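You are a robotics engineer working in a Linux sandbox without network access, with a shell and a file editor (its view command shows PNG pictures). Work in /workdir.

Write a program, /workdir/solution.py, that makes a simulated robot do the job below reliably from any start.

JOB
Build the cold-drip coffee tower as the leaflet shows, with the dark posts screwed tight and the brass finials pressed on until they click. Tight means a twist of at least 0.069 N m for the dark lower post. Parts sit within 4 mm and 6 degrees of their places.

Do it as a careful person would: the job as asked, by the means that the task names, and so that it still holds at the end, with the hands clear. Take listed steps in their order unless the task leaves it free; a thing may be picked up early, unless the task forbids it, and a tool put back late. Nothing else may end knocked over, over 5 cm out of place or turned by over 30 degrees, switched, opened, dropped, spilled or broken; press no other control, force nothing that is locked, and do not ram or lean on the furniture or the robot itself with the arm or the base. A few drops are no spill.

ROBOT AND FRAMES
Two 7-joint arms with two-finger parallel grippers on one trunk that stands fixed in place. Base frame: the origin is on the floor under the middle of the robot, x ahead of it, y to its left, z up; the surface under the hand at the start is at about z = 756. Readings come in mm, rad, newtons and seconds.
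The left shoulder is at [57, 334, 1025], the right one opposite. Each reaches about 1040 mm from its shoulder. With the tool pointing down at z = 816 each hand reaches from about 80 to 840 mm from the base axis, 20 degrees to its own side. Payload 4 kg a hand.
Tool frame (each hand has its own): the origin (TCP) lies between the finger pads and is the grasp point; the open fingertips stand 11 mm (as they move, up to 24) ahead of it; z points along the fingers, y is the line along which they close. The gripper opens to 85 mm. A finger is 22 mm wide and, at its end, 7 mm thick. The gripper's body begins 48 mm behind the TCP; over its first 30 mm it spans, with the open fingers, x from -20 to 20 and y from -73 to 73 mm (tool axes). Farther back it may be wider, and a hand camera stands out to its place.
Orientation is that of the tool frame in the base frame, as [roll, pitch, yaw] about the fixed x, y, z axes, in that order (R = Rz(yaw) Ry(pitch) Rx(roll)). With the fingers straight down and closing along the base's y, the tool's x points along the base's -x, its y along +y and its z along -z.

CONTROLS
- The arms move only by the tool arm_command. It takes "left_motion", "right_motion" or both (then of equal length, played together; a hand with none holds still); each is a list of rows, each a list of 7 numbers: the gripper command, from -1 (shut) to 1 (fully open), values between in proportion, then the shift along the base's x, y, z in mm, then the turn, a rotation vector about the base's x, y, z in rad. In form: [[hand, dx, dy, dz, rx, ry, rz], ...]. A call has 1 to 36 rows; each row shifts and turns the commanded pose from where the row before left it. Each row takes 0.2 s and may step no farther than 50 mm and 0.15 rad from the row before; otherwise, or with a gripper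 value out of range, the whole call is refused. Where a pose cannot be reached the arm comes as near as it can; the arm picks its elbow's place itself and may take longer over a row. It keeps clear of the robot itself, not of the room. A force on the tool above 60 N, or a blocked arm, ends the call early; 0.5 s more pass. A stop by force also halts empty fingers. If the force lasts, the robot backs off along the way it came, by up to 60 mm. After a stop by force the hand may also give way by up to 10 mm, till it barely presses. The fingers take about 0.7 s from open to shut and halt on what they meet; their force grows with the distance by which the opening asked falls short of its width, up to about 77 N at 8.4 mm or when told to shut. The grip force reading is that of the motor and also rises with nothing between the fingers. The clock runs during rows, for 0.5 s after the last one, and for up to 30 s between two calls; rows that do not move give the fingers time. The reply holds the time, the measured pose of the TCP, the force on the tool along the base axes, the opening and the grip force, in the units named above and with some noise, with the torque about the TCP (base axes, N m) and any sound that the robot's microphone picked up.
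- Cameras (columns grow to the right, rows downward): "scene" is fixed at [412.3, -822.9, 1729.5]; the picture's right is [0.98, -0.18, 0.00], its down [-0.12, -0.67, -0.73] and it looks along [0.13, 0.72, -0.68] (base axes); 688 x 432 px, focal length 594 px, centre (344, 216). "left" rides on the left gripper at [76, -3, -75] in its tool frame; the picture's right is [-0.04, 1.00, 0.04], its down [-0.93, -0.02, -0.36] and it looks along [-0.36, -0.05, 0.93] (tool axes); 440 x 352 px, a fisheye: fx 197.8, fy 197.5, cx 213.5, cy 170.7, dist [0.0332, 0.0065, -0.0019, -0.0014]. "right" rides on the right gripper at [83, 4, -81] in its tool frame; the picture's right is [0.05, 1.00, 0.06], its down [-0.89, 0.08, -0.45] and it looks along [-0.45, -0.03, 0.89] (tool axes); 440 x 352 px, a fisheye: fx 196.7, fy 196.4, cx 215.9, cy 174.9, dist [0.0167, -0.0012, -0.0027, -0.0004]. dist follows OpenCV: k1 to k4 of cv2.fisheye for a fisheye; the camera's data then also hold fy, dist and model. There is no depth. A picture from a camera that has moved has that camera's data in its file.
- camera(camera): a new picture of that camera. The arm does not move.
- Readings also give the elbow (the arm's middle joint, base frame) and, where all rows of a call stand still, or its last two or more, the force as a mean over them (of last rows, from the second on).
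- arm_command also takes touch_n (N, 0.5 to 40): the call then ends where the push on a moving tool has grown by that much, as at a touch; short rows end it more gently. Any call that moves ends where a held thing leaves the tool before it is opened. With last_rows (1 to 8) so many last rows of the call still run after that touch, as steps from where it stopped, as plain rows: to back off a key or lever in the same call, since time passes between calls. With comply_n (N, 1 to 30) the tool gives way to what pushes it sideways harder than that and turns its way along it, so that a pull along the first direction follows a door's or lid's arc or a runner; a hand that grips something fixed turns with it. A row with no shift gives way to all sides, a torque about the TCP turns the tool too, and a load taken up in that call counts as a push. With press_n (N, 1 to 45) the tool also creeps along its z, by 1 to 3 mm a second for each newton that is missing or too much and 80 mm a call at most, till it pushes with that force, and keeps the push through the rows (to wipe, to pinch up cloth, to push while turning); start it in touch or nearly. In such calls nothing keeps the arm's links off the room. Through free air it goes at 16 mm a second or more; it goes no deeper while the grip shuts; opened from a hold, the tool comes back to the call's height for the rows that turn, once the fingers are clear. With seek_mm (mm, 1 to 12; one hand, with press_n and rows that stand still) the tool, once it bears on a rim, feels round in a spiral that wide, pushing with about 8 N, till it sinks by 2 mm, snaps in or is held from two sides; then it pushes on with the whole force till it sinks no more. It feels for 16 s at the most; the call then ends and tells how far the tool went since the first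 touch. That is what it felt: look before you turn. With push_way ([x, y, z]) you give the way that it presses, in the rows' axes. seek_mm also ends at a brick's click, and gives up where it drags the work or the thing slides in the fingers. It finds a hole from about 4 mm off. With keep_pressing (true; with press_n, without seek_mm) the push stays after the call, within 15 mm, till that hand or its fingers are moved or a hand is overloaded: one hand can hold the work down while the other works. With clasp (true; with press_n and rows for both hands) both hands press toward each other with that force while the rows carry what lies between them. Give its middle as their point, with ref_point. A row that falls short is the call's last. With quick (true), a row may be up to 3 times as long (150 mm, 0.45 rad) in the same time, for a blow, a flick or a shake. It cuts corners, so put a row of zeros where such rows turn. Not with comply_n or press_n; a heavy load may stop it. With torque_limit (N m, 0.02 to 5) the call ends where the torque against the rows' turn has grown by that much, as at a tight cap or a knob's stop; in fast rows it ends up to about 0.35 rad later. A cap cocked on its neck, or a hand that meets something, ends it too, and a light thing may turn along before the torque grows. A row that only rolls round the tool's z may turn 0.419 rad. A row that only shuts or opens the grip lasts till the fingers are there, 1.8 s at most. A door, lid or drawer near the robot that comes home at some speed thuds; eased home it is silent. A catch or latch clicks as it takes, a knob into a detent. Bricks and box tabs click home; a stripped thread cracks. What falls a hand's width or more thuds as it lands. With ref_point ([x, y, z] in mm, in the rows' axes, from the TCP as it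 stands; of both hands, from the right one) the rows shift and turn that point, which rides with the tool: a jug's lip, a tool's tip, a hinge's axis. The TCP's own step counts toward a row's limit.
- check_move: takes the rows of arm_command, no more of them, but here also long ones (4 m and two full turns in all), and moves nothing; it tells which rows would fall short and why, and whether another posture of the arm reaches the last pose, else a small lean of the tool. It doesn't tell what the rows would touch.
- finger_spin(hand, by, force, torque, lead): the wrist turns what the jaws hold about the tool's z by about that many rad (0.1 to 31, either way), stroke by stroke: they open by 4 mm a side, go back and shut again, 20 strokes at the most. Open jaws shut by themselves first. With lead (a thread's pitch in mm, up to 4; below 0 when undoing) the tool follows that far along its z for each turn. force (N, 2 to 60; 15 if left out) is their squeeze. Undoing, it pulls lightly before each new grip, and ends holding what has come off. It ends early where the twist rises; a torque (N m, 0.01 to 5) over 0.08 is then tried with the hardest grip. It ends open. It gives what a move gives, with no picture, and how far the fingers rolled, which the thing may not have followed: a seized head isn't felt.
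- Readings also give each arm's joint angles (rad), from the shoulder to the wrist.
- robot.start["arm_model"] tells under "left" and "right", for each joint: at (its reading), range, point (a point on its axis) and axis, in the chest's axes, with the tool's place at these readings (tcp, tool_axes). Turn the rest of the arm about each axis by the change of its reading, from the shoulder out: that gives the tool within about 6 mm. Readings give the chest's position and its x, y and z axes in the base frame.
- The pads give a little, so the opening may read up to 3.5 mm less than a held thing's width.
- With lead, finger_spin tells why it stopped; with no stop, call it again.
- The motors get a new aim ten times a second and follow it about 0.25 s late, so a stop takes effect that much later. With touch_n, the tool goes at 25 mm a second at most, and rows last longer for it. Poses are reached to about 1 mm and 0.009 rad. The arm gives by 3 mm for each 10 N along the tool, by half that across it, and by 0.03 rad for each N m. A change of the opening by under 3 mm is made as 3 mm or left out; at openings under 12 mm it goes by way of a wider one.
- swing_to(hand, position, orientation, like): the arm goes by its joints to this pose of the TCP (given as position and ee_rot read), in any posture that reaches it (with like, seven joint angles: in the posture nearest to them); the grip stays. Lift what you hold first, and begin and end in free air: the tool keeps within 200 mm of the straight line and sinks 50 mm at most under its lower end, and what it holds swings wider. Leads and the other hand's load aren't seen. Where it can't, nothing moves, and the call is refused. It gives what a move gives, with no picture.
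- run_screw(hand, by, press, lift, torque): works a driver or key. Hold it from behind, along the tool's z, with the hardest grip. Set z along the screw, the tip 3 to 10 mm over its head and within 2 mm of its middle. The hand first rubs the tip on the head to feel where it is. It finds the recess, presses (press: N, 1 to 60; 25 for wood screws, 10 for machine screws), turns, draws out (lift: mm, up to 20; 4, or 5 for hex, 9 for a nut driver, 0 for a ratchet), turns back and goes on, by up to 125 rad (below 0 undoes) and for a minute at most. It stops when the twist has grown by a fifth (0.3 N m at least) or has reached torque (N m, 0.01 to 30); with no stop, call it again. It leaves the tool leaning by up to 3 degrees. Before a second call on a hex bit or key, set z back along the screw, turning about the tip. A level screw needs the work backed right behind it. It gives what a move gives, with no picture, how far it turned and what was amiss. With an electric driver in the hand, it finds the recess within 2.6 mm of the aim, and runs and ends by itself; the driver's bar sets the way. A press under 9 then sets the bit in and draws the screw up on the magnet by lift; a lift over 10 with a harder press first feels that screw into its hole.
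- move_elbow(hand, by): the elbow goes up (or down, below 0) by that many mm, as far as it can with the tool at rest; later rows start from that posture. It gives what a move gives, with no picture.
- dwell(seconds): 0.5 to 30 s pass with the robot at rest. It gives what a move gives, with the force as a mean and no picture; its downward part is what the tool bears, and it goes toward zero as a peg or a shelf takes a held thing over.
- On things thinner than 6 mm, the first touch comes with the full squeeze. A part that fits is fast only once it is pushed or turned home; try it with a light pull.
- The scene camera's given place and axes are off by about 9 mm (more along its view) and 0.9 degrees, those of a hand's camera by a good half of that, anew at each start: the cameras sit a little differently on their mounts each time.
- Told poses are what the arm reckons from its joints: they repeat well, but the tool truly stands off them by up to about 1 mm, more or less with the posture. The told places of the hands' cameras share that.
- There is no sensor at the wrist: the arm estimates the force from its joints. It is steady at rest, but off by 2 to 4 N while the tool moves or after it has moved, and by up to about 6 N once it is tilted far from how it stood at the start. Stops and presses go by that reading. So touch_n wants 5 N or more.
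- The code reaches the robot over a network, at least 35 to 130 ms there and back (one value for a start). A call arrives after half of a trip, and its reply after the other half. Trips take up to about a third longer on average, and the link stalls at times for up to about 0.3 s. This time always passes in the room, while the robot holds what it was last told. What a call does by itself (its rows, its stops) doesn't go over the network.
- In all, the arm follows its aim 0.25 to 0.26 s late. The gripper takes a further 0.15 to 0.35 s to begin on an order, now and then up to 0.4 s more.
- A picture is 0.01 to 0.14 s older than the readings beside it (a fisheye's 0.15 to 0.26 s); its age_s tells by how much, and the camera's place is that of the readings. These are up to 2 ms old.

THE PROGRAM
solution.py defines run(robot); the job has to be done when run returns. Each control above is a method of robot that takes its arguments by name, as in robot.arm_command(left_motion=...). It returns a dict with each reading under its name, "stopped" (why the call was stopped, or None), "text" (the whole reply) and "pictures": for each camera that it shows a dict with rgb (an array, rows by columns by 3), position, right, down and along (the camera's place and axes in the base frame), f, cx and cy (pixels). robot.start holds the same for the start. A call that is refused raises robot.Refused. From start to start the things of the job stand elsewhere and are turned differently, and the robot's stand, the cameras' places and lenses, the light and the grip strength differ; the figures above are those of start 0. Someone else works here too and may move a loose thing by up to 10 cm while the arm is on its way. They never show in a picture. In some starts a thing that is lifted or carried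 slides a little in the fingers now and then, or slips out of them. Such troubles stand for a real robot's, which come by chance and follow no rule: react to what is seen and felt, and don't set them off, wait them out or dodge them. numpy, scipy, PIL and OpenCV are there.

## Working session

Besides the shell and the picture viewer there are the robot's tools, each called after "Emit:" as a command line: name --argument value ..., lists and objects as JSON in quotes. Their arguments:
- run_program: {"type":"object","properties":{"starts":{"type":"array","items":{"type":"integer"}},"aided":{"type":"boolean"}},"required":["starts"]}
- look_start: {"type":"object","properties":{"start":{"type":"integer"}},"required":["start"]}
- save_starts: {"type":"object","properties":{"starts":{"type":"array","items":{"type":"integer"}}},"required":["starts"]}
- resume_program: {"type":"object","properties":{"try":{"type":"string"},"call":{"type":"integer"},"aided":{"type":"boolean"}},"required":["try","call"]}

Start 0 reads:
time: 0.0
left_position: [465.4, 280.9, 1052.3]
left_ee_rot: [3.142, 0.002, 3.14]
left_force: [0.1, 0.1, -0.1]
left_torque: [-0.02, 0.0, 0.0]
left_width: 85.1
left_gripper_force: 0.1
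left_joint angles: [-0.663, 0.494, -1.225, 1.529, 0.468, 1.445, 2.56]
left_elbow: [208.2, 457.0, 1397.9]
right_position: [453.5, -71.4, 1085.2]
right_ee_rot: [-3.14, 0.0, 3.14]
right_force: [-0.1, -0.1, -0.1]
right_torque: [0.01, -0.01, 0.0]
right_width: 85.1
right_gripper_force: 0.0
right_joint angles: [0.407, 0.401, -0.276, 1.244, 0.106, 1.511, 2.473]
right_elbow: [211.1, -271.0, 1412.8]
chest position: [0.1, -0.2, 1024.7]
chest axes: [[1.0, -0.0004, 0.0], [0.0004, 1.0, 0.0], [0.0, 0.0, 1.0]]
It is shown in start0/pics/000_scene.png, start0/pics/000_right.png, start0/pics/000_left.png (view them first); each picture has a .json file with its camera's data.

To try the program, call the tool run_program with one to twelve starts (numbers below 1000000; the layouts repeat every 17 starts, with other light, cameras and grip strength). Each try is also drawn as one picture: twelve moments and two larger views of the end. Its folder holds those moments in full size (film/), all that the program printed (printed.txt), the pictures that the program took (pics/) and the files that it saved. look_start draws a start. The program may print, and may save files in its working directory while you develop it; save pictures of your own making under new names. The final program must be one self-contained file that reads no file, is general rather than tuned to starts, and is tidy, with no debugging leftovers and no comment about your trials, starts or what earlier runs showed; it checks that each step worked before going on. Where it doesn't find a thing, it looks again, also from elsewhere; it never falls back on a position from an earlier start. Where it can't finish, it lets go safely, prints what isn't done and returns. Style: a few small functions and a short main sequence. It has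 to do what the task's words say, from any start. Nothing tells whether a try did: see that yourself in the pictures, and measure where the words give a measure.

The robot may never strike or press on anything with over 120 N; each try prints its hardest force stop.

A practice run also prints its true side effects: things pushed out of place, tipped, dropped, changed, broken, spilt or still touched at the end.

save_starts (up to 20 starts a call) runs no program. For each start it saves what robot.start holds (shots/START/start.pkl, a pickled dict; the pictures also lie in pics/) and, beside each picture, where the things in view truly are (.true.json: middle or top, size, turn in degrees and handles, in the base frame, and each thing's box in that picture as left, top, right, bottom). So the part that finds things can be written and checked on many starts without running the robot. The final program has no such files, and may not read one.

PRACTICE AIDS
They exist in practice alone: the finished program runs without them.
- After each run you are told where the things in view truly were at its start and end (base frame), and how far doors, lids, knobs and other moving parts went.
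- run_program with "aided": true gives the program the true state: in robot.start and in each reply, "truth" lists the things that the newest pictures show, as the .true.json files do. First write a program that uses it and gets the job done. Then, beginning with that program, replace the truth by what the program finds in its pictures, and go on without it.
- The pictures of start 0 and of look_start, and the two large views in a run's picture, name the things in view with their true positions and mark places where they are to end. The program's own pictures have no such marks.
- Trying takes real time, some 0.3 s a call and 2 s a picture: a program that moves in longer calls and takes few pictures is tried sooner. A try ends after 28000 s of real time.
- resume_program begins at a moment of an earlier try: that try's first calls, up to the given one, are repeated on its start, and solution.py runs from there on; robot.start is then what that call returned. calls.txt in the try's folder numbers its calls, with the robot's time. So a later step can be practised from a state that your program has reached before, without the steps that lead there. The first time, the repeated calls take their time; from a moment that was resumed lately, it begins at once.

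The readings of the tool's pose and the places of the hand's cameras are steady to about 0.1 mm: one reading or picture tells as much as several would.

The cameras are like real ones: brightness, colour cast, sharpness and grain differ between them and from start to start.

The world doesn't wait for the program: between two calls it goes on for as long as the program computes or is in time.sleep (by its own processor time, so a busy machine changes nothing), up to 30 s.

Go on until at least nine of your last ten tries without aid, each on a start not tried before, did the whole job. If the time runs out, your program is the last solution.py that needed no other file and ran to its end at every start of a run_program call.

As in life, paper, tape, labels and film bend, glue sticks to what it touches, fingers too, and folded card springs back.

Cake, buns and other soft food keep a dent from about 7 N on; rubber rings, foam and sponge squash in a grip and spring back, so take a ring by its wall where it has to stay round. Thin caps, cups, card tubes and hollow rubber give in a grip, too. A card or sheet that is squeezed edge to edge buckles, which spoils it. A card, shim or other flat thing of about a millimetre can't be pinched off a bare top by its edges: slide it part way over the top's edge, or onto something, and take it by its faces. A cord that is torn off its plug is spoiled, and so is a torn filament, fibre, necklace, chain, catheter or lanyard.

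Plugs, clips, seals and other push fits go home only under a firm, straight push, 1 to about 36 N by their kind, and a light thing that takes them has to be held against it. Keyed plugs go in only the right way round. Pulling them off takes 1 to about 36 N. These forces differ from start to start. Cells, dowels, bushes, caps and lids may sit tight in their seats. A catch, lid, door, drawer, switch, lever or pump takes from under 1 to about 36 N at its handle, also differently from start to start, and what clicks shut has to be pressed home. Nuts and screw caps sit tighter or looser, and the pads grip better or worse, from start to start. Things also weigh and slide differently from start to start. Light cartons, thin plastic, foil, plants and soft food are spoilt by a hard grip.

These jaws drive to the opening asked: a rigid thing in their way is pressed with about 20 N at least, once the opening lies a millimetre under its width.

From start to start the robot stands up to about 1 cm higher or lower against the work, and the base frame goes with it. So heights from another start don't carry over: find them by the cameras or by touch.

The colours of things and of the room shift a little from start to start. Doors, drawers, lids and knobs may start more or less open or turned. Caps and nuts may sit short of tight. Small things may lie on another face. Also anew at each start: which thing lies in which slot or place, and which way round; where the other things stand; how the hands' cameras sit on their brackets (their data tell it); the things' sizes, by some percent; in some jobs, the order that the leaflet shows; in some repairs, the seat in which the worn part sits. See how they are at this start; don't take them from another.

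```bash
cd /workdir && ls -laR . | head -50 && cat start0/pics/*.json; nproc; free -g; python3 -c "import cv2, scipy, numpy; print(cv2.__version__, scipy.__version__, numpy.__version__)"
```

```text
.:
total 16
drwxr-xr-x  4 agent agent 4096 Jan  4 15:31 .
drwxr-xr-x 22 root  root  4096 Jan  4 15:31 ..
drwxr-xr-x  2 agent agent 4096 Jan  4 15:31 pics
drwxr-xr-x  3 agent agent 4096 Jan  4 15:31 start0

./pics:
total 8
drwxr-xr-x 2 agent agent 4096 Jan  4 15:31 .
drwxr-xr-x 4 agent agent 4096 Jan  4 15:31 ..

./start0:
total 12
drwxr-xr-x 3 agent agent 4096 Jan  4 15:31 .
drwxr-xr-x 4 agent agent 4096 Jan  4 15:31 ..
drwxr-xr-x 2 agent agent 4096 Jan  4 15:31 pics

./start0/pics:
total 940
drwxr-xr-x 2 agent agent   4096 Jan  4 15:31 .
drwxr-xr-x 3 agent agent   4096 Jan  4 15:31 ..
-rw-r--r-- 1 agent agent    274 Jan  1  1970 000_left.json
-rw-r--r-- 1 agent agent 249471 Jan  1  1970 000_left.png
-rw-r--r-- 1 agent agent    274 Jan  1  1970 000_right.json
-rw-r--r-- 1 agent agent 226101 Jan  1  1970 000_right.png
-rw-r--r-- 1 agent agent    197 Jan  1  1970 000_scene.json
-rw-r--r-- 1 agent agent 459646 Jan  1  1970 000_scene.png
{"position": [389.8, 277.9, 1128.0], "right": [0.0384, 0.9983, -0.0438], "down": [0.9337, -0.0202, 0.3577], "along": [0.3561, -0.0547, -0.9329], "f": 197.8, "cx": 213.5, "cy": 170.7, "fy": 197.5, "dist": [0.0332, 0.0065, -0.0019, -0.0014], "model": "fisheye", "age_s": 0.19}{"position": [371.3, -66.1, 1166.5], "right": [-0.0536, 0.9964, -0.065], "down": [0.8919, 0.077, 0.4457], "along": [0.4491, -0.0342, -0.8928], "f": 196.7, "cx": 215.9, "cy": 174.9, "fy": 196.4, "dist": [0.0167, -0.0012, -0.0027, -0.0004], "model": "fisheye", "age_s": 0.204}{"position": [412.3, -822.9, 1729.5], "right": [0.9831, -0.1833, 0.0], "down": [-0.1245, -0.6676, -0.7341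], "along": [0.1346, 0.7216, -0.6791], "f": 593.5, "cx": 344.0, "cy": 216.0, "age_s": 0.082}2
               total        used        free      shared  buff/cache   available
Mem:               3           0           3           0           0           3
Swap:              0           0           0
4.12.0 1.16.1 2.3.5
```

View /workdir/start0/pics/000_scene.png

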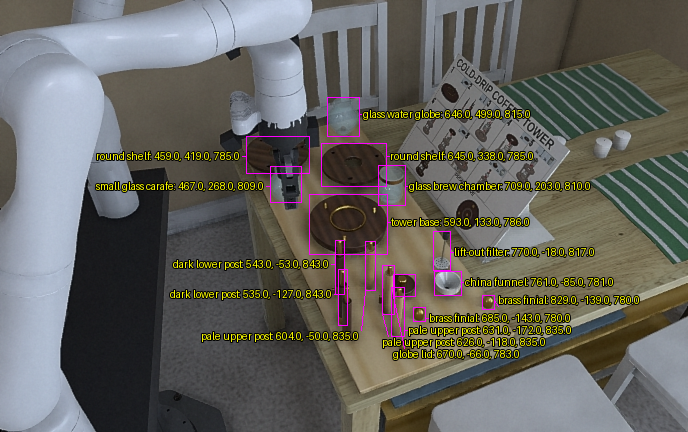

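View /workdir/start0/pics/000_right.png

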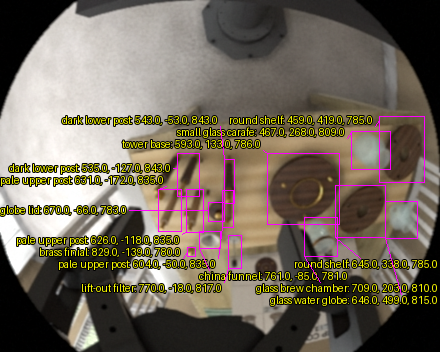

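View /workdir/start0/pics/000_left.png

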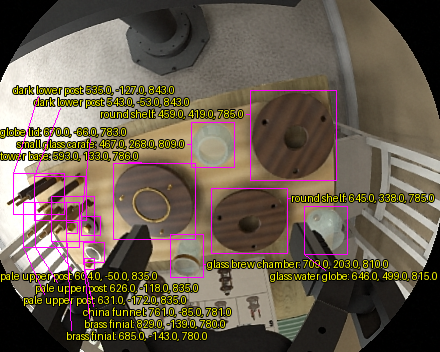

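Emit:
save_starts --starts '[0,1,2,3,4,5,6,7,8,9,10,11,12,13,14,15,16]'

```text
shots/0: start.pkl, pics/000_scene.true.json, pics/000_right.true.json, pics/000_left.true.json
shots/1: start.pkl, pics/000_scene.true.json, pics/000_right.true.json, pics/000_left.true.json
shots/2: start.pkl, pics/000_scene.true.json, pics/000_right.true.json, pics/000_left.true.json
shots/3: start.pkl, pics/000_scene.true.json, pics/000_right.true.json, pics/000_left.true.json
shots/4: start.pkl, pics/000_scene.true.json, pics/000_right.true.json, pics/000_left.true.json
shots/5: start.pkl, pics/000_scene.true.json, pics/000_right.true.json, pics/000_left.true.json
shots/6: start.pkl, pics/000_scene.true.json, pics/000_right.true.json, pics/000_left.true.json
shots/7: start.pkl, pics/000_scene.true.json, pics/000_right.true.json, pics/000_left.true.json
shots/8: start.pkl, pics/000_scene.true.json, pics/000_right.true.json, pics/000_left.true.json
shots/9: start.pkl, pics/000_scene.true.json, pics/000_right.true.json, pics/000_left.true.json
shots/10: start.pkl, pics/000_scene.true.json, pics/000_right.true.json, pics/000_left.true.json
shots/11: start.pkl, pics/000_scene.true.json, pics/000_right.true.json, pics/000_left.true.json
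shots/12: start.pkl, pics/000_scene.true.json, pics/000_right.true.json, pics/000_left.true.json
shots/13: start.pkl, pics/000_scene.true.json, pics/000_right.true.json, pics/000_left.true.json
shots/14: start.pkl, pics/000_scene.true.json, pics/000_right.true.json, pics/000_left.true.json
shots/15: start.pkl, pics/000_scene.true.json, pics/000_right.true.json, pics/000_left.true.json
shots/16: start.pkl, pics/000_scene.true.json, pics/000_right.true.json, pics/000_left.true.json
```

```bash
cd /workdir && ls -R shots/0; cat shots/0/pics/000_scene.true.json; echo; cat shots/0/pics/000_left.true.json | head -c 1500; python3 -c "
import pickle
s=pickle.load(open('shots/0/start.pkl','rb'))
for k,v in s.items():
    if k=='pictures':
        for c,p in v.items(): print(c,{a:(b if a!='rgb' else b.shape) for a,b in p.items()})
    else: print(k,repr(v))
"
```

```text
shots/0:
pics
start.pkl

shots/0/pics:
000_left.json
000_left.png
000_left.true.json
000_right.json
000_right.png
000_right.true.json
000_scene.json
000_scene.png
000_scene.true.json
{"time_s": 0.0, "things": [{"name": "tower base", "centre": [593.0, 133.0, 786.0], "size": [179.0, 179.0, 36.0], "yaw": -78.0, "tilt": 0, "foot_top_z": [768.0, 804.0], "box": [309, 194, 387, 254]}, {"name": "pale upper post", "centre": [604.0, -50.0, 835.0], "size": [18.0, 18.0, 134.0], "yaw": -129.0, "tilt": 0, "foot_top_z": [768.0, 902.0], "box": [365, 241, 375, 290]}, {"name": "pale upper post", "centre": [626.0, -118.0, 835.0], "size": [18.0, 18.0, 134.0], "yaw": 119.0, "tilt": 0, "foot_top_z": [768.0, 902.0], "box": [382, 265, 394, 314]}, {"name": "pale upper post", "centre": [631.0, -172.0, 835.0], "size": [18.0, 18.0, 134.0], "yaw": -73.0, "tilt": 0, "foot_top_z": [768.0, 902.0], "box": [391, 287, 404, 336]}, {"name": "round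 shelf", "centre": [645.0, 338.0, 785.0], "size": [163.0, 163.0, 10.0], "yaw": -78.0, "tilt": 0, "foot_top_z": [780.0, 790.0], "box": [321, 143, 386, 186]}, {"name": "round shelf", "centre": [459.0, 419.0, 785.0], "size": [163.0, 163.0, 10.0], "yaw": 155.0, "tilt": 0, "foot_top_z": [780.0, 790.0], "box": [246, 136, 309, 173]}, {"name": "small glass carafe", "centre": [467.0, 268.0, 809.0], "size": [72.0, 72.0, 82.0], "yaw": -78.0, "tilt": 0, "foot_top_z": [768.0, 849.0], "box": [270, 166, 301, 202]}, {"name": "china funnel", "centre": [761.0, -85.0, 781.0], "size": [54.0, 54.0, 26.0], "yaw": -117.0, "tilt": 0, "foot_top_z": [768.0, 794.0], "box": [434, 271, 461, 295]}, {"name": "glass brew chamber", "centre": [709.0, 203.0, 810.0], "size": [58.0, 58.0, 84.0], "yaw": -100.0, "tilt": 0, "foot_top_z": [768.0, 852.0], "box": [378, 165, 405, 205]}, {"name": "lift-out filter", "centre": [770.0, -18.0, 817.0], "size": [34.0, 34.0, 97.0], "yaw": 135.0, "tilt": 0, "foot_top_z": [768.0, 865.0], "box": [433, 231, 450, 270]}, {"name": "glass water globe", "centre": [646.0, 499.0, 815.0], "size": [85.0, 85.0, 94.0], "yaw": -78.0, "tilt": 0, "foot_top_z": [768.0, 862.0], "box": [327, 97, 359, 136]}, {"name": "globe lid", "centre": [670.0, -66.0, 783.0], "size": [56.0, 56.0, 30.0], "yaw": -101.0, "tilt": 0, "foot_top_z": [768.0, 798.0], "box": [393, 274, 415, 296]}, {"name": "dark lower post", "centre": [543.0, -53.0, 843.0], "size": [18.0, 18.0, 151.0], "yaw": 112.0, "tilt": 0, "foot_top_z": [768.0, 919.0], "box": [335, 240, 344, 294]}, {"name": "brass finial", "centre": [829.0, -139.0, 780.0], "size": [21.0, 21.0, 25.0], "yaw": 96.0, "tilt": 0, "foot_top_z": [768.0, 793.0], "box": [482, 295, 494, 309]}, {"name": "dark lower post", "centre": [535.0, -127.0, 843.0], "size": [18.0, 18.0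, 151.0], "yaw": 48.0, "tilt": 0, "foot_top_z": [768.0, 919.0], "box": [338, 269, 347, 325]}, {"name": "brass finial", "centre": [685.0, -143.0, 780.0], "size": [21.0, 21.0, 25.0], "yaw": -178.0, "tilt": 0, "foot_top_z": [768.0, 793.0], "box": [413, 307, 425, 321]}]}
{"time_s": 0.0, "things": [{"name": "tower base", "centre": [593.0, 133.0, 786.0], "size": [179.0, 179.0, 36.0], "yaw": -78.0, "tilt": 0, "foot_top_z": [768.0, 804.0], "box": [113, 163, 195, 239]}, {"name": "pale upper post", "centre": [604.0, -50.0, 835.0], "size": [18.0, 18.0, 134.0], "yaw": -129.0, "tilt": 0, "foot_top_z": [768.0, 902.0], "box": [51, 196, 94, 241]}, {"name": "pale upper post", "centre": [626.0, -118.0, 835.0], "size": [18.0, 18.0, 134.0], "yaw": 119.0, "tilt": 0, "foot_top_z": [768.0, 902.0], "box": [35, 202, 79, 247]}, {"name": "pale upper post", "centre": [631.0, -172.0, 835.0], "size": [18.0, 18.0, 134.0], "yaw": -73.0, "tilt": 0, "foot_top_z": [768.0, 902.0], "box": [23, 202, 66, 247]}, {"name": "round shelf", "centre": [645.0, 338.0, 785.0], "size": [163.0, 163.0, 10.0], "yaw": -78.0, "tilt": 0, "foot_top_z": [780.0, 790.0], "box": [211, 188, 287, 253]}, {"name": "round shelf", "centre": [459.0, 419.0, 785.0], "size": [163.0, 163.0, 10.0], "yaw": 155.0, "tilt": 0, "foot_top_z": [780.0, 790.0], "box": [250, 90, 336, 180]}, {"name": "small glass carafe", "centre": [467.0, 268.0, 809.0], "size": [72.0, 72.0, 82.0], "yaw": -78.0, "tilt": 0, "foot_top_z": [768.0, 849.0], "box": [191, 122, 234, 167]}, {"name": "china funnel", "centre": [761.0, -85.0, 781.0], "size": [54.0, 54.0, 26.0], "yaw": -117.0, "tilt": 0, "foot_top_z": [768.0, 794.0], "box": [83, 242, 104, 262]}, {"name": "glass brew chamber", "centre": [709.0, 203.0, 810.0], "size": [58.0, 58.0, 84.0stopped None
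text 'time: 0.0\nleft_position: [465.4, 280.9, 1052.3]\nleft_ee_rot: [3.142, 0.002, 3.14]\nleft_force: [0.1, 0.1, -0.1]\nleft_torque: [-0.02, 0.0, 0.0]\nleft_width: 85.1\nleft_gripper_force: 0.1\nleft_joint angles: [-0.663, 0.494, -1.225, 1.529, 0.468, 1.445, 2.56]\nleft_elbow: [208.2, 457.0, 1397.9]\nright_position: [453.5, -71.4, 1085.2]\nright_ee_rot: [-3.14, 0.0, 3.14]\nright_force: [-0.1, -0.1, -0.1]\nright_torque: [0.01, -0.01, 0.0]\nright_width: 85.1\nright_gripper_force: 0.0\nright_joint angles: [0.407, 0.401, -0.276, 1.244, 0.106, 1.511, 2.473]\nright_elbow: [211.1, -271.0, 1412.8]\nchest position: [0.1, -0.2, 1024.7]\nchest axes: [[1.0, -0.0004, 0.0], [0.0004, 1.0, 0.0], [0.0, 0.0, 1.0]]'
time 0.0
left_position [465.4, 280.9, 1052.3]
left_ee_rot [3.142, 0.002, 3.14]
left_force [0.1, 0.1, -0.1]
left_torque [-0.02, 0.0, 0.0]
left_width 85.1
left_gripper_force 0.1
left_joint angles [-0.663, 0.494, -1.225, 1.529, 0.468, 1.445, 2.56]
left_elbow [208.2, 457.0, 1397.9]
right_position [453.5, -71.4, 1085.2]
right_ee_rot [-3.14, 0.0, 3.14]
right_force [-0.1, -0.1, -0.1]
right_torque [0.01, -0.01, 0.0]
right_width 85.1
right_gripper_force 0.0
right_joint angles [0.407, 0.401, -0.276, 1.244, 0.106, 1.511, 2.473]
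right_elbow [211.1, -271.0, 1412.8]
chest position [0.1, -0.2, 1024.7]
chest axes [[1.0, -0.0004, 0.0], [0.0004, 1.0, 0.0], [0.0, 0.0, 1.0]]
scene {'position': array([ 412.3, -822.9, 1729.5]), 'right': array([ 0.9831, -0.1833,  0.    ]), 'down': array([-0.1245, -0.6676, -0.7341]), 'along': array([ 0.1346,  0.7216, -0.6791]), 'f': 593.5, 'cx': 344.0, 'cy': 216.0, 'age_s': 0.082, 'rgb': (432, 688, 3)}
right {'position': array([ 371.3,  -66.1, 1166.5]), 'right': array([-0.0536,  0.9964, -0.065 ]), 'down': array([0.8919, 0.077 , 0.4457]), 'along': array([ 0.4491, -0.0342, -0.8928]), 'f': 196.7, 'cx': 215.9, 'cy': 174.9, 'fy': 196.4, 'dist': array([ 0.0167, -0.0012, -0.0027, -0.0004]), 'model': 'fisheye', 'age_s': 0.204, 'rgb': (352, 440, 3)}
left {'position': array([ 389.8,  277.9, 1128. ]), 'right': array([ 0.0384,  0.9983, -0.0438]), 'down': array([ 0.9337, -0.0202,  0.3577]), 'along': array([ 0.3561, -0.0547, -0.9329]), 'f': 197.8, 'cx': 213.5, 'cy': 170.7, 'fy': 197.5, 'dist': array([ 0.0332,  0.0065, -0.0019, -0.0014]), 'model': 'fisheye', 'age_s': 0.19, 'rgb': (352, 440, 3)}
arm_model {'left': {'at': [-0.66357, 0.4948, -1.22487, 1.52873, 0.46792, 1.44583, 2.56092], 'range': [[-3.05433, 3.05433], [-2.19911, 2.19911], [-3.05433, 3.05433], [0.03491, 2.53073], [-3.05433, 3.05433], [-2.04204, 2.04204], [-3.05433, 3.05433]], 'point': [[60.0, 330.0, -128.4], [56.7, 334.2, 0.0], [131.5, 400.8, 185.1], [207.3, 457.4, 373.1], [377.4, 338.9, 350.2], [465.2, 281.0, 337.0], [465.2, 280.9, 169.6]], 'axis': [[0.0, 0.0, -1.0], [-0.6159, 0.7878, 0.0], [0.3741, 0.2924, 0.8801], [0.4435, 0.777, -0.4467], [0.8294, -0.5447, -0.1239], [0.549, 0.8358, 0.0009], [0.001, 0.0004, -1.0]], 'slides': [False, False, False, False, False, False, False], 'tcp': [465.4, 281.0, 27.5], 'tool_axes': [[-1.0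, 0.0006, -0.001], [0.0006, 1.0, 0.0004], [0.001, 0.0004, -1.0]]}, 'right': {'at': [0.40684, 0.40108, -0.27559, 1.24355, 0.10716, 1.51198, 2.47296], 'range': [[-3.05433, 3.05433], [-2.19911, 2.19911], [-3.05433, 3.05433], [0.03491, 2.53073], [-3.05433, 3.05433], [-2.04204, 2.04204], [-3.05433, 3.05433]], 'point': [[60.0, -330.0, -128.4], [62.1, -334.9, 0.0], [140.1, -308.3, 193.7], [211.6, -270.8, 388.1], [371.0, -136.9, 376.3], [453.9, -71.3, 369.9], [453.8, -71.3, 202.5]], 'axis': [[0.0, 0.0, 1.0], [-0.3958, 0.9184, 0.0], [-0.3585, -0.1545, -0.9207], [-0.6109, 0.7845, 0.1063], [-0.7836, -0.6183, 0.0598], [-0.6195, 0.785, -0.0006], [0.0004, 0.001, 1.0]], 'slides': [False, False, False, False, False, False, False], 'tcp': [453.7, -71.4, 60.4], 'tool_axes': [[-1.0, 0.0006, 0.0004], [0.0006, 1.0, -0.001], [-0.0004, -0.001, -1.0]]}}
```

```bash
cd /workdir && mkdir -p dev && python3 -c "
import json,glob
for s in range(17):
    th={}
    for c in ['scene','left','right']:
        for t in json.load(open(f'shots/{s}/pics/000_{c}.true.json'))['things']:
            th[(t['name'],tuple(t['centre']))]=t
    print('---',s)
    for k in sorted(th):
        t=th[k]
        print(' ',t['name'],t['centre'],t['size'],t['yaw'],t['tilt'],t['foot_top_z'],{a:b for a,b in t.items() if a not in('name','centre','size','yaw','tilt','foot_top_z','box')} or '')
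    if s==3: break
"
python3 -c "
import pickle,cv2,numpy as np
ims=[pickle.load(open(f'shots/{s}/start.pkl','rb'))['pictures']['scene']['rgb'] for s in range(17)]
cv2.imwrite('dev/a.png',cv2.resize(ims[0][40:400,220:600,::-1],None,fx=3.5,fy=3.5,interpolation=cv2.INTER_CUBIC))
cv2.imwrite('dev/b.png',np.vstack([np.hstack(ims[i:i+3]) for i in (1,4,7)])[:,:,::-1])
"
```

```text
--- 0
  brass finial [685.0, -143.0, 780.0] [21.0, 21.0, 25.0] -178.0 0 [768.0, 793.0] 
  brass finial [829.0, -139.0, 780.0] [21.0, 21.0, 25.0] 96.0 0 [768.0, 793.0] 
  china funnel [761.0, -85.0, 781.0] [54.0, 54.0, 26.0] -117.0 0 [768.0, 794.0] 
  dark lower post [535.0, -127.0, 843.0] [18.0, 18.0, 151.0] 48.0 0 [768.0, 919.0] 
  dark lower post [543.0, -53.0, 843.0] [18.0, 18.0, 151.0] 112.0 0 [768.0, 919.0] 
  glass brew chamber [709.0, 203.0, 810.0] [58.0, 58.0, 84.0] -100.0 0 [768.0, 852.0] 
  glass water globe [646.0, 499.0, 815.0] [85.0, 85.0, 94.0] -78.0 0 [768.0, 862.0] 
  globe lid [670.0, -66.0, 783.0] [56.0, 56.0, 30.0] -101.0 0 [768.0, 798.0] 
  lift-out filter [770.0, -18.0, 817.0] [34.0, 34.0, 97.0] 135.0 0 [768.0, 865.0] 
  pale upper post [604.0, -50.0, 835.0] [18.0, 18.0, 134.0] -129.0 0 [768.0, 902.0] 
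  pale upper post [626.0, -118.0, 835.0] [18.0, 18.0, 134.0] 119.0 0 [768.0, 902.0] 
  pale upper post [631.0, -172.0, 835.0] [18.0, 18.0, 134.0] -73.0 0 [768.0, 902.0] 
  round shelf [459.0, 419.0, 785.0] [163.0, 163.0, 10.0] 155.0 0 [780.0, 790.0] 
  round shelf [645.0, 338.0, 785.0] [163.0, 163.0, 10.0] -78.0 0 [780.0, 790.0] 
  small glass carafe [467.0, 268.0, 809.0] [72.0, 72.0, 82.0] -78.0 0 [768.0, 849.0] 
  tower base [593.0, 133.0, 786.0] [179.0, 179.0, 36.0] -78.0 0 [768.0, 804.0] 
--- 1
  brass finial [502.0, -138.0, 780.0] [19.0, 19.0, 23.0] -21.0 0 [768.0, 792.0] 
  brass finial [640.0, -63.0, 780.0] [19.0, 19.0, 23.0] -124.0 0 [768.0, 792.0] 
  china funnel [712.0, 18.0, 780.0] [50.0, 50.0, 24.0] 136.0 0 [768.0, 792.0] 
  dark lower post [483.0, -4.0, 839.0] [17.0, 17.0, 141.0] -107.0 0 [768.0, 909.0] 
  dark lower post [495.0, 40.0, 839.0] [17.0, 17.0, 141.0] -77.0 0 [768.0, 909.0] 
  glass brew chamber [657.0, 49.0, 808.0] [54.0, 54.0, 79.0] 151.0 0 [768.0, 847.0] 
  glass water globe [601.0, 556.0, 812.0] [79.0, 79.0, 88.0] -77.0 0 [768.0, 856.0] 
  globe lid [739.0, -100.0, 782.0] [52.0, 52.0, 28.0] 120.0 0 [768.0, 796.0] 
  lift-out filter [807.0, -14.0, 803.0] [32.0, 32.0, 91.0] -8.0 0 [757.0, 848.0] 
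  pale upper post [567.0, 56.0, 831.0] [17.0, 17.0, 125.0] -77.0 0 [768.0, 893.0] 
  pale upper post [583.0, 19.0, 831.0] [17.0, 17.0, 125.0] -126.0 0 [768.0, 893.0] 
  pale upper post [601.0, -66.0, 831.0] [17.0, 17.0, 125.0] -130.0 0 [768.0, 893.0] 
  round shelf [453.0, 490.0, 784.0] [152.0, 152.0, 9.0] 118.0 0 [779.0, 789.0] 
  round shelf [601.0, 406.0, 784.0] [152.0, 152.0, 9.0] -77.0 0 [779.0, 789.0] 
  small glass carafe [436.0, 339.0, 806.0] [67.0, 67.0, 76.0] -77.0 0 [768.0, 844.0] 
  tower base [555.0, 215.0, 785.0] [166.0, 166.0, 33.0] -77.0 0 [768.0, 802.0] 
--- 2
  brass finial [418.0, -321.0, 762.0] [19.0, 19.0, 23.0] -165.0 0 [751.0, 774.0] 
  brass finial [764.0, -331.0, 762.0] [19.0, 19.0, 23.0] 46.0 0 [751.0, 774.0] 
  china funnel [614.0, -293.0, 774.0] [50.0, 50.0, 24.0] -122.0 0 [762.0, 786.0] 
  dark lower post [502.0, -171.0, 832.0] [17.0, 17.0, 141.0] -100.0 0 [762.0, 902.0] 
  dark lower post [507.0, -225.0, 832.0] [17.0, 17.0, 141.0] -77.0 0 [762.0, 902.0] 
  glass brew chamber [689.0, -241.0, 801.0] [54.0, 54.0, 79.0] -47.0 0 [762.0, 840.0] 
  glass water globe [799.0, 264.0, 806.0] [80.0, 80.0, 88.0] -100.0 0 [762.0, 850.0] 
  globe lid [664.0, -379.0, 776.0] [52.0, 52.0, 28.0] -148.0 0 [762.0, 790.0] 
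  lift-out filter [467.0, -352.0, 807.0] [32.0, 32.0, 91.0] -85.0 0 [762.0, 852.0] 
  pale upper post [564.0, -302.0, 824.0] [17.0, 17.0, 125.0] -96.0 0 [762.0, 887.0] 
  pale upper post [574.0, -250.0, 824.0] [17.0, 17.0, 125.0] -102.0 0 [762.0, 887.0] 
  pale upper post [575.0, -183.0, 824.0] [17.0, 17.0, 125.0] -100.0 0 [762.0, 887.0] 
  round shelf [601.0, 266.0, 778.0] [152.0, 152.0, 9.0] -2.0 0 [773.0, 782.0] 
  round shelf [740.0, 126.0, 778.0] [152.0, 152.0, 9.0] -100.0 0 [773.0, 782.0] 
  small glass carafe [563.0, 128.0, 800.0] [67.0, 67.0, 76.0] -100.0 0 [762.0, 838.0] 
  tower base [624.0, -32.0, 778.0] [166.0, 166.0, 33.0] -100.0 0 [762.0, 795.0] 
--- 3
  brass finial [363.0, -206.0, 769.0] [20.0, 20.0, 24.0] -83.0 0 [757.0, 781.0] 
  brass finial [477.0, -276.0, 769.0] [20.0, 20.0, 24.0] -4.0 0 [757.0, 781.0] 
  china funnel [517.0, -249.0, 769.0] [52.0, 52.0, 25.0] 24.0 0 [757.0, 781.0] 
  dark lower post [397.0, -70.0, 829.0] [17.0, 17.0, 146.0] -89.0 0 [757.0, 902.0] 
  dark lower post [401.0, -105.0, 829.0] [17.0, 17.0, 146.0] 11.0 0 [757.0, 902.0] 
  glass brew chamber [640.0, 71.0, 797.0] [56.0, 56.0, 81.0] -170.0 0 [757.0, 838.0] 
  glass water globe [617.0, 429.0, 802.0] [82.0, 82.0, 91.0] -89.0 0 [757.0, 848.0] 
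  globe lid [647.0, -177.0, 771.0] [54.0, 54.0, 29.0] -110.0 0 [757.0, 785.0] 
  lift-out filter [419.0, -238.0, 803.0] [33.0, 33.0, 94.0] -58.0 0 [757.0, 850.0] 
  pale upper post [450.0, -125.0, 821.0] [17.0, 17.0, 129.0] -139.0 0 [757.0, 886.0] 
  pale upper post [470.0, -88.0, 821.0] [17.0, 17.0, 129.0] -81.0 0 [757.0, 886.0] 
  pale upper post [494.0, -175.0, 821.0] [17.0, 17.0, 129.0] 0.0 0 [757.0, 886.0] 
  round shelf [438.0, 372.0, 773.0] [157.0, 157.0, 10.0] -59.0 0 [768.0, 778.0] 
  round shelf [584.0, 277.0, 773.0] [157.0, 157.0, 10.0] -89.0 0 [768.0, 778.0] 
  small glass carafe [402.0, 246.0, 796.0] [69.0, 69.0, 78.0] -89.0 0 [757.0, 835.0] 
  tower base [495.0, 94.0, 774.0] [172.0, 172.0, 34.0] -89.0 0 [757.0, 791.0] 
```

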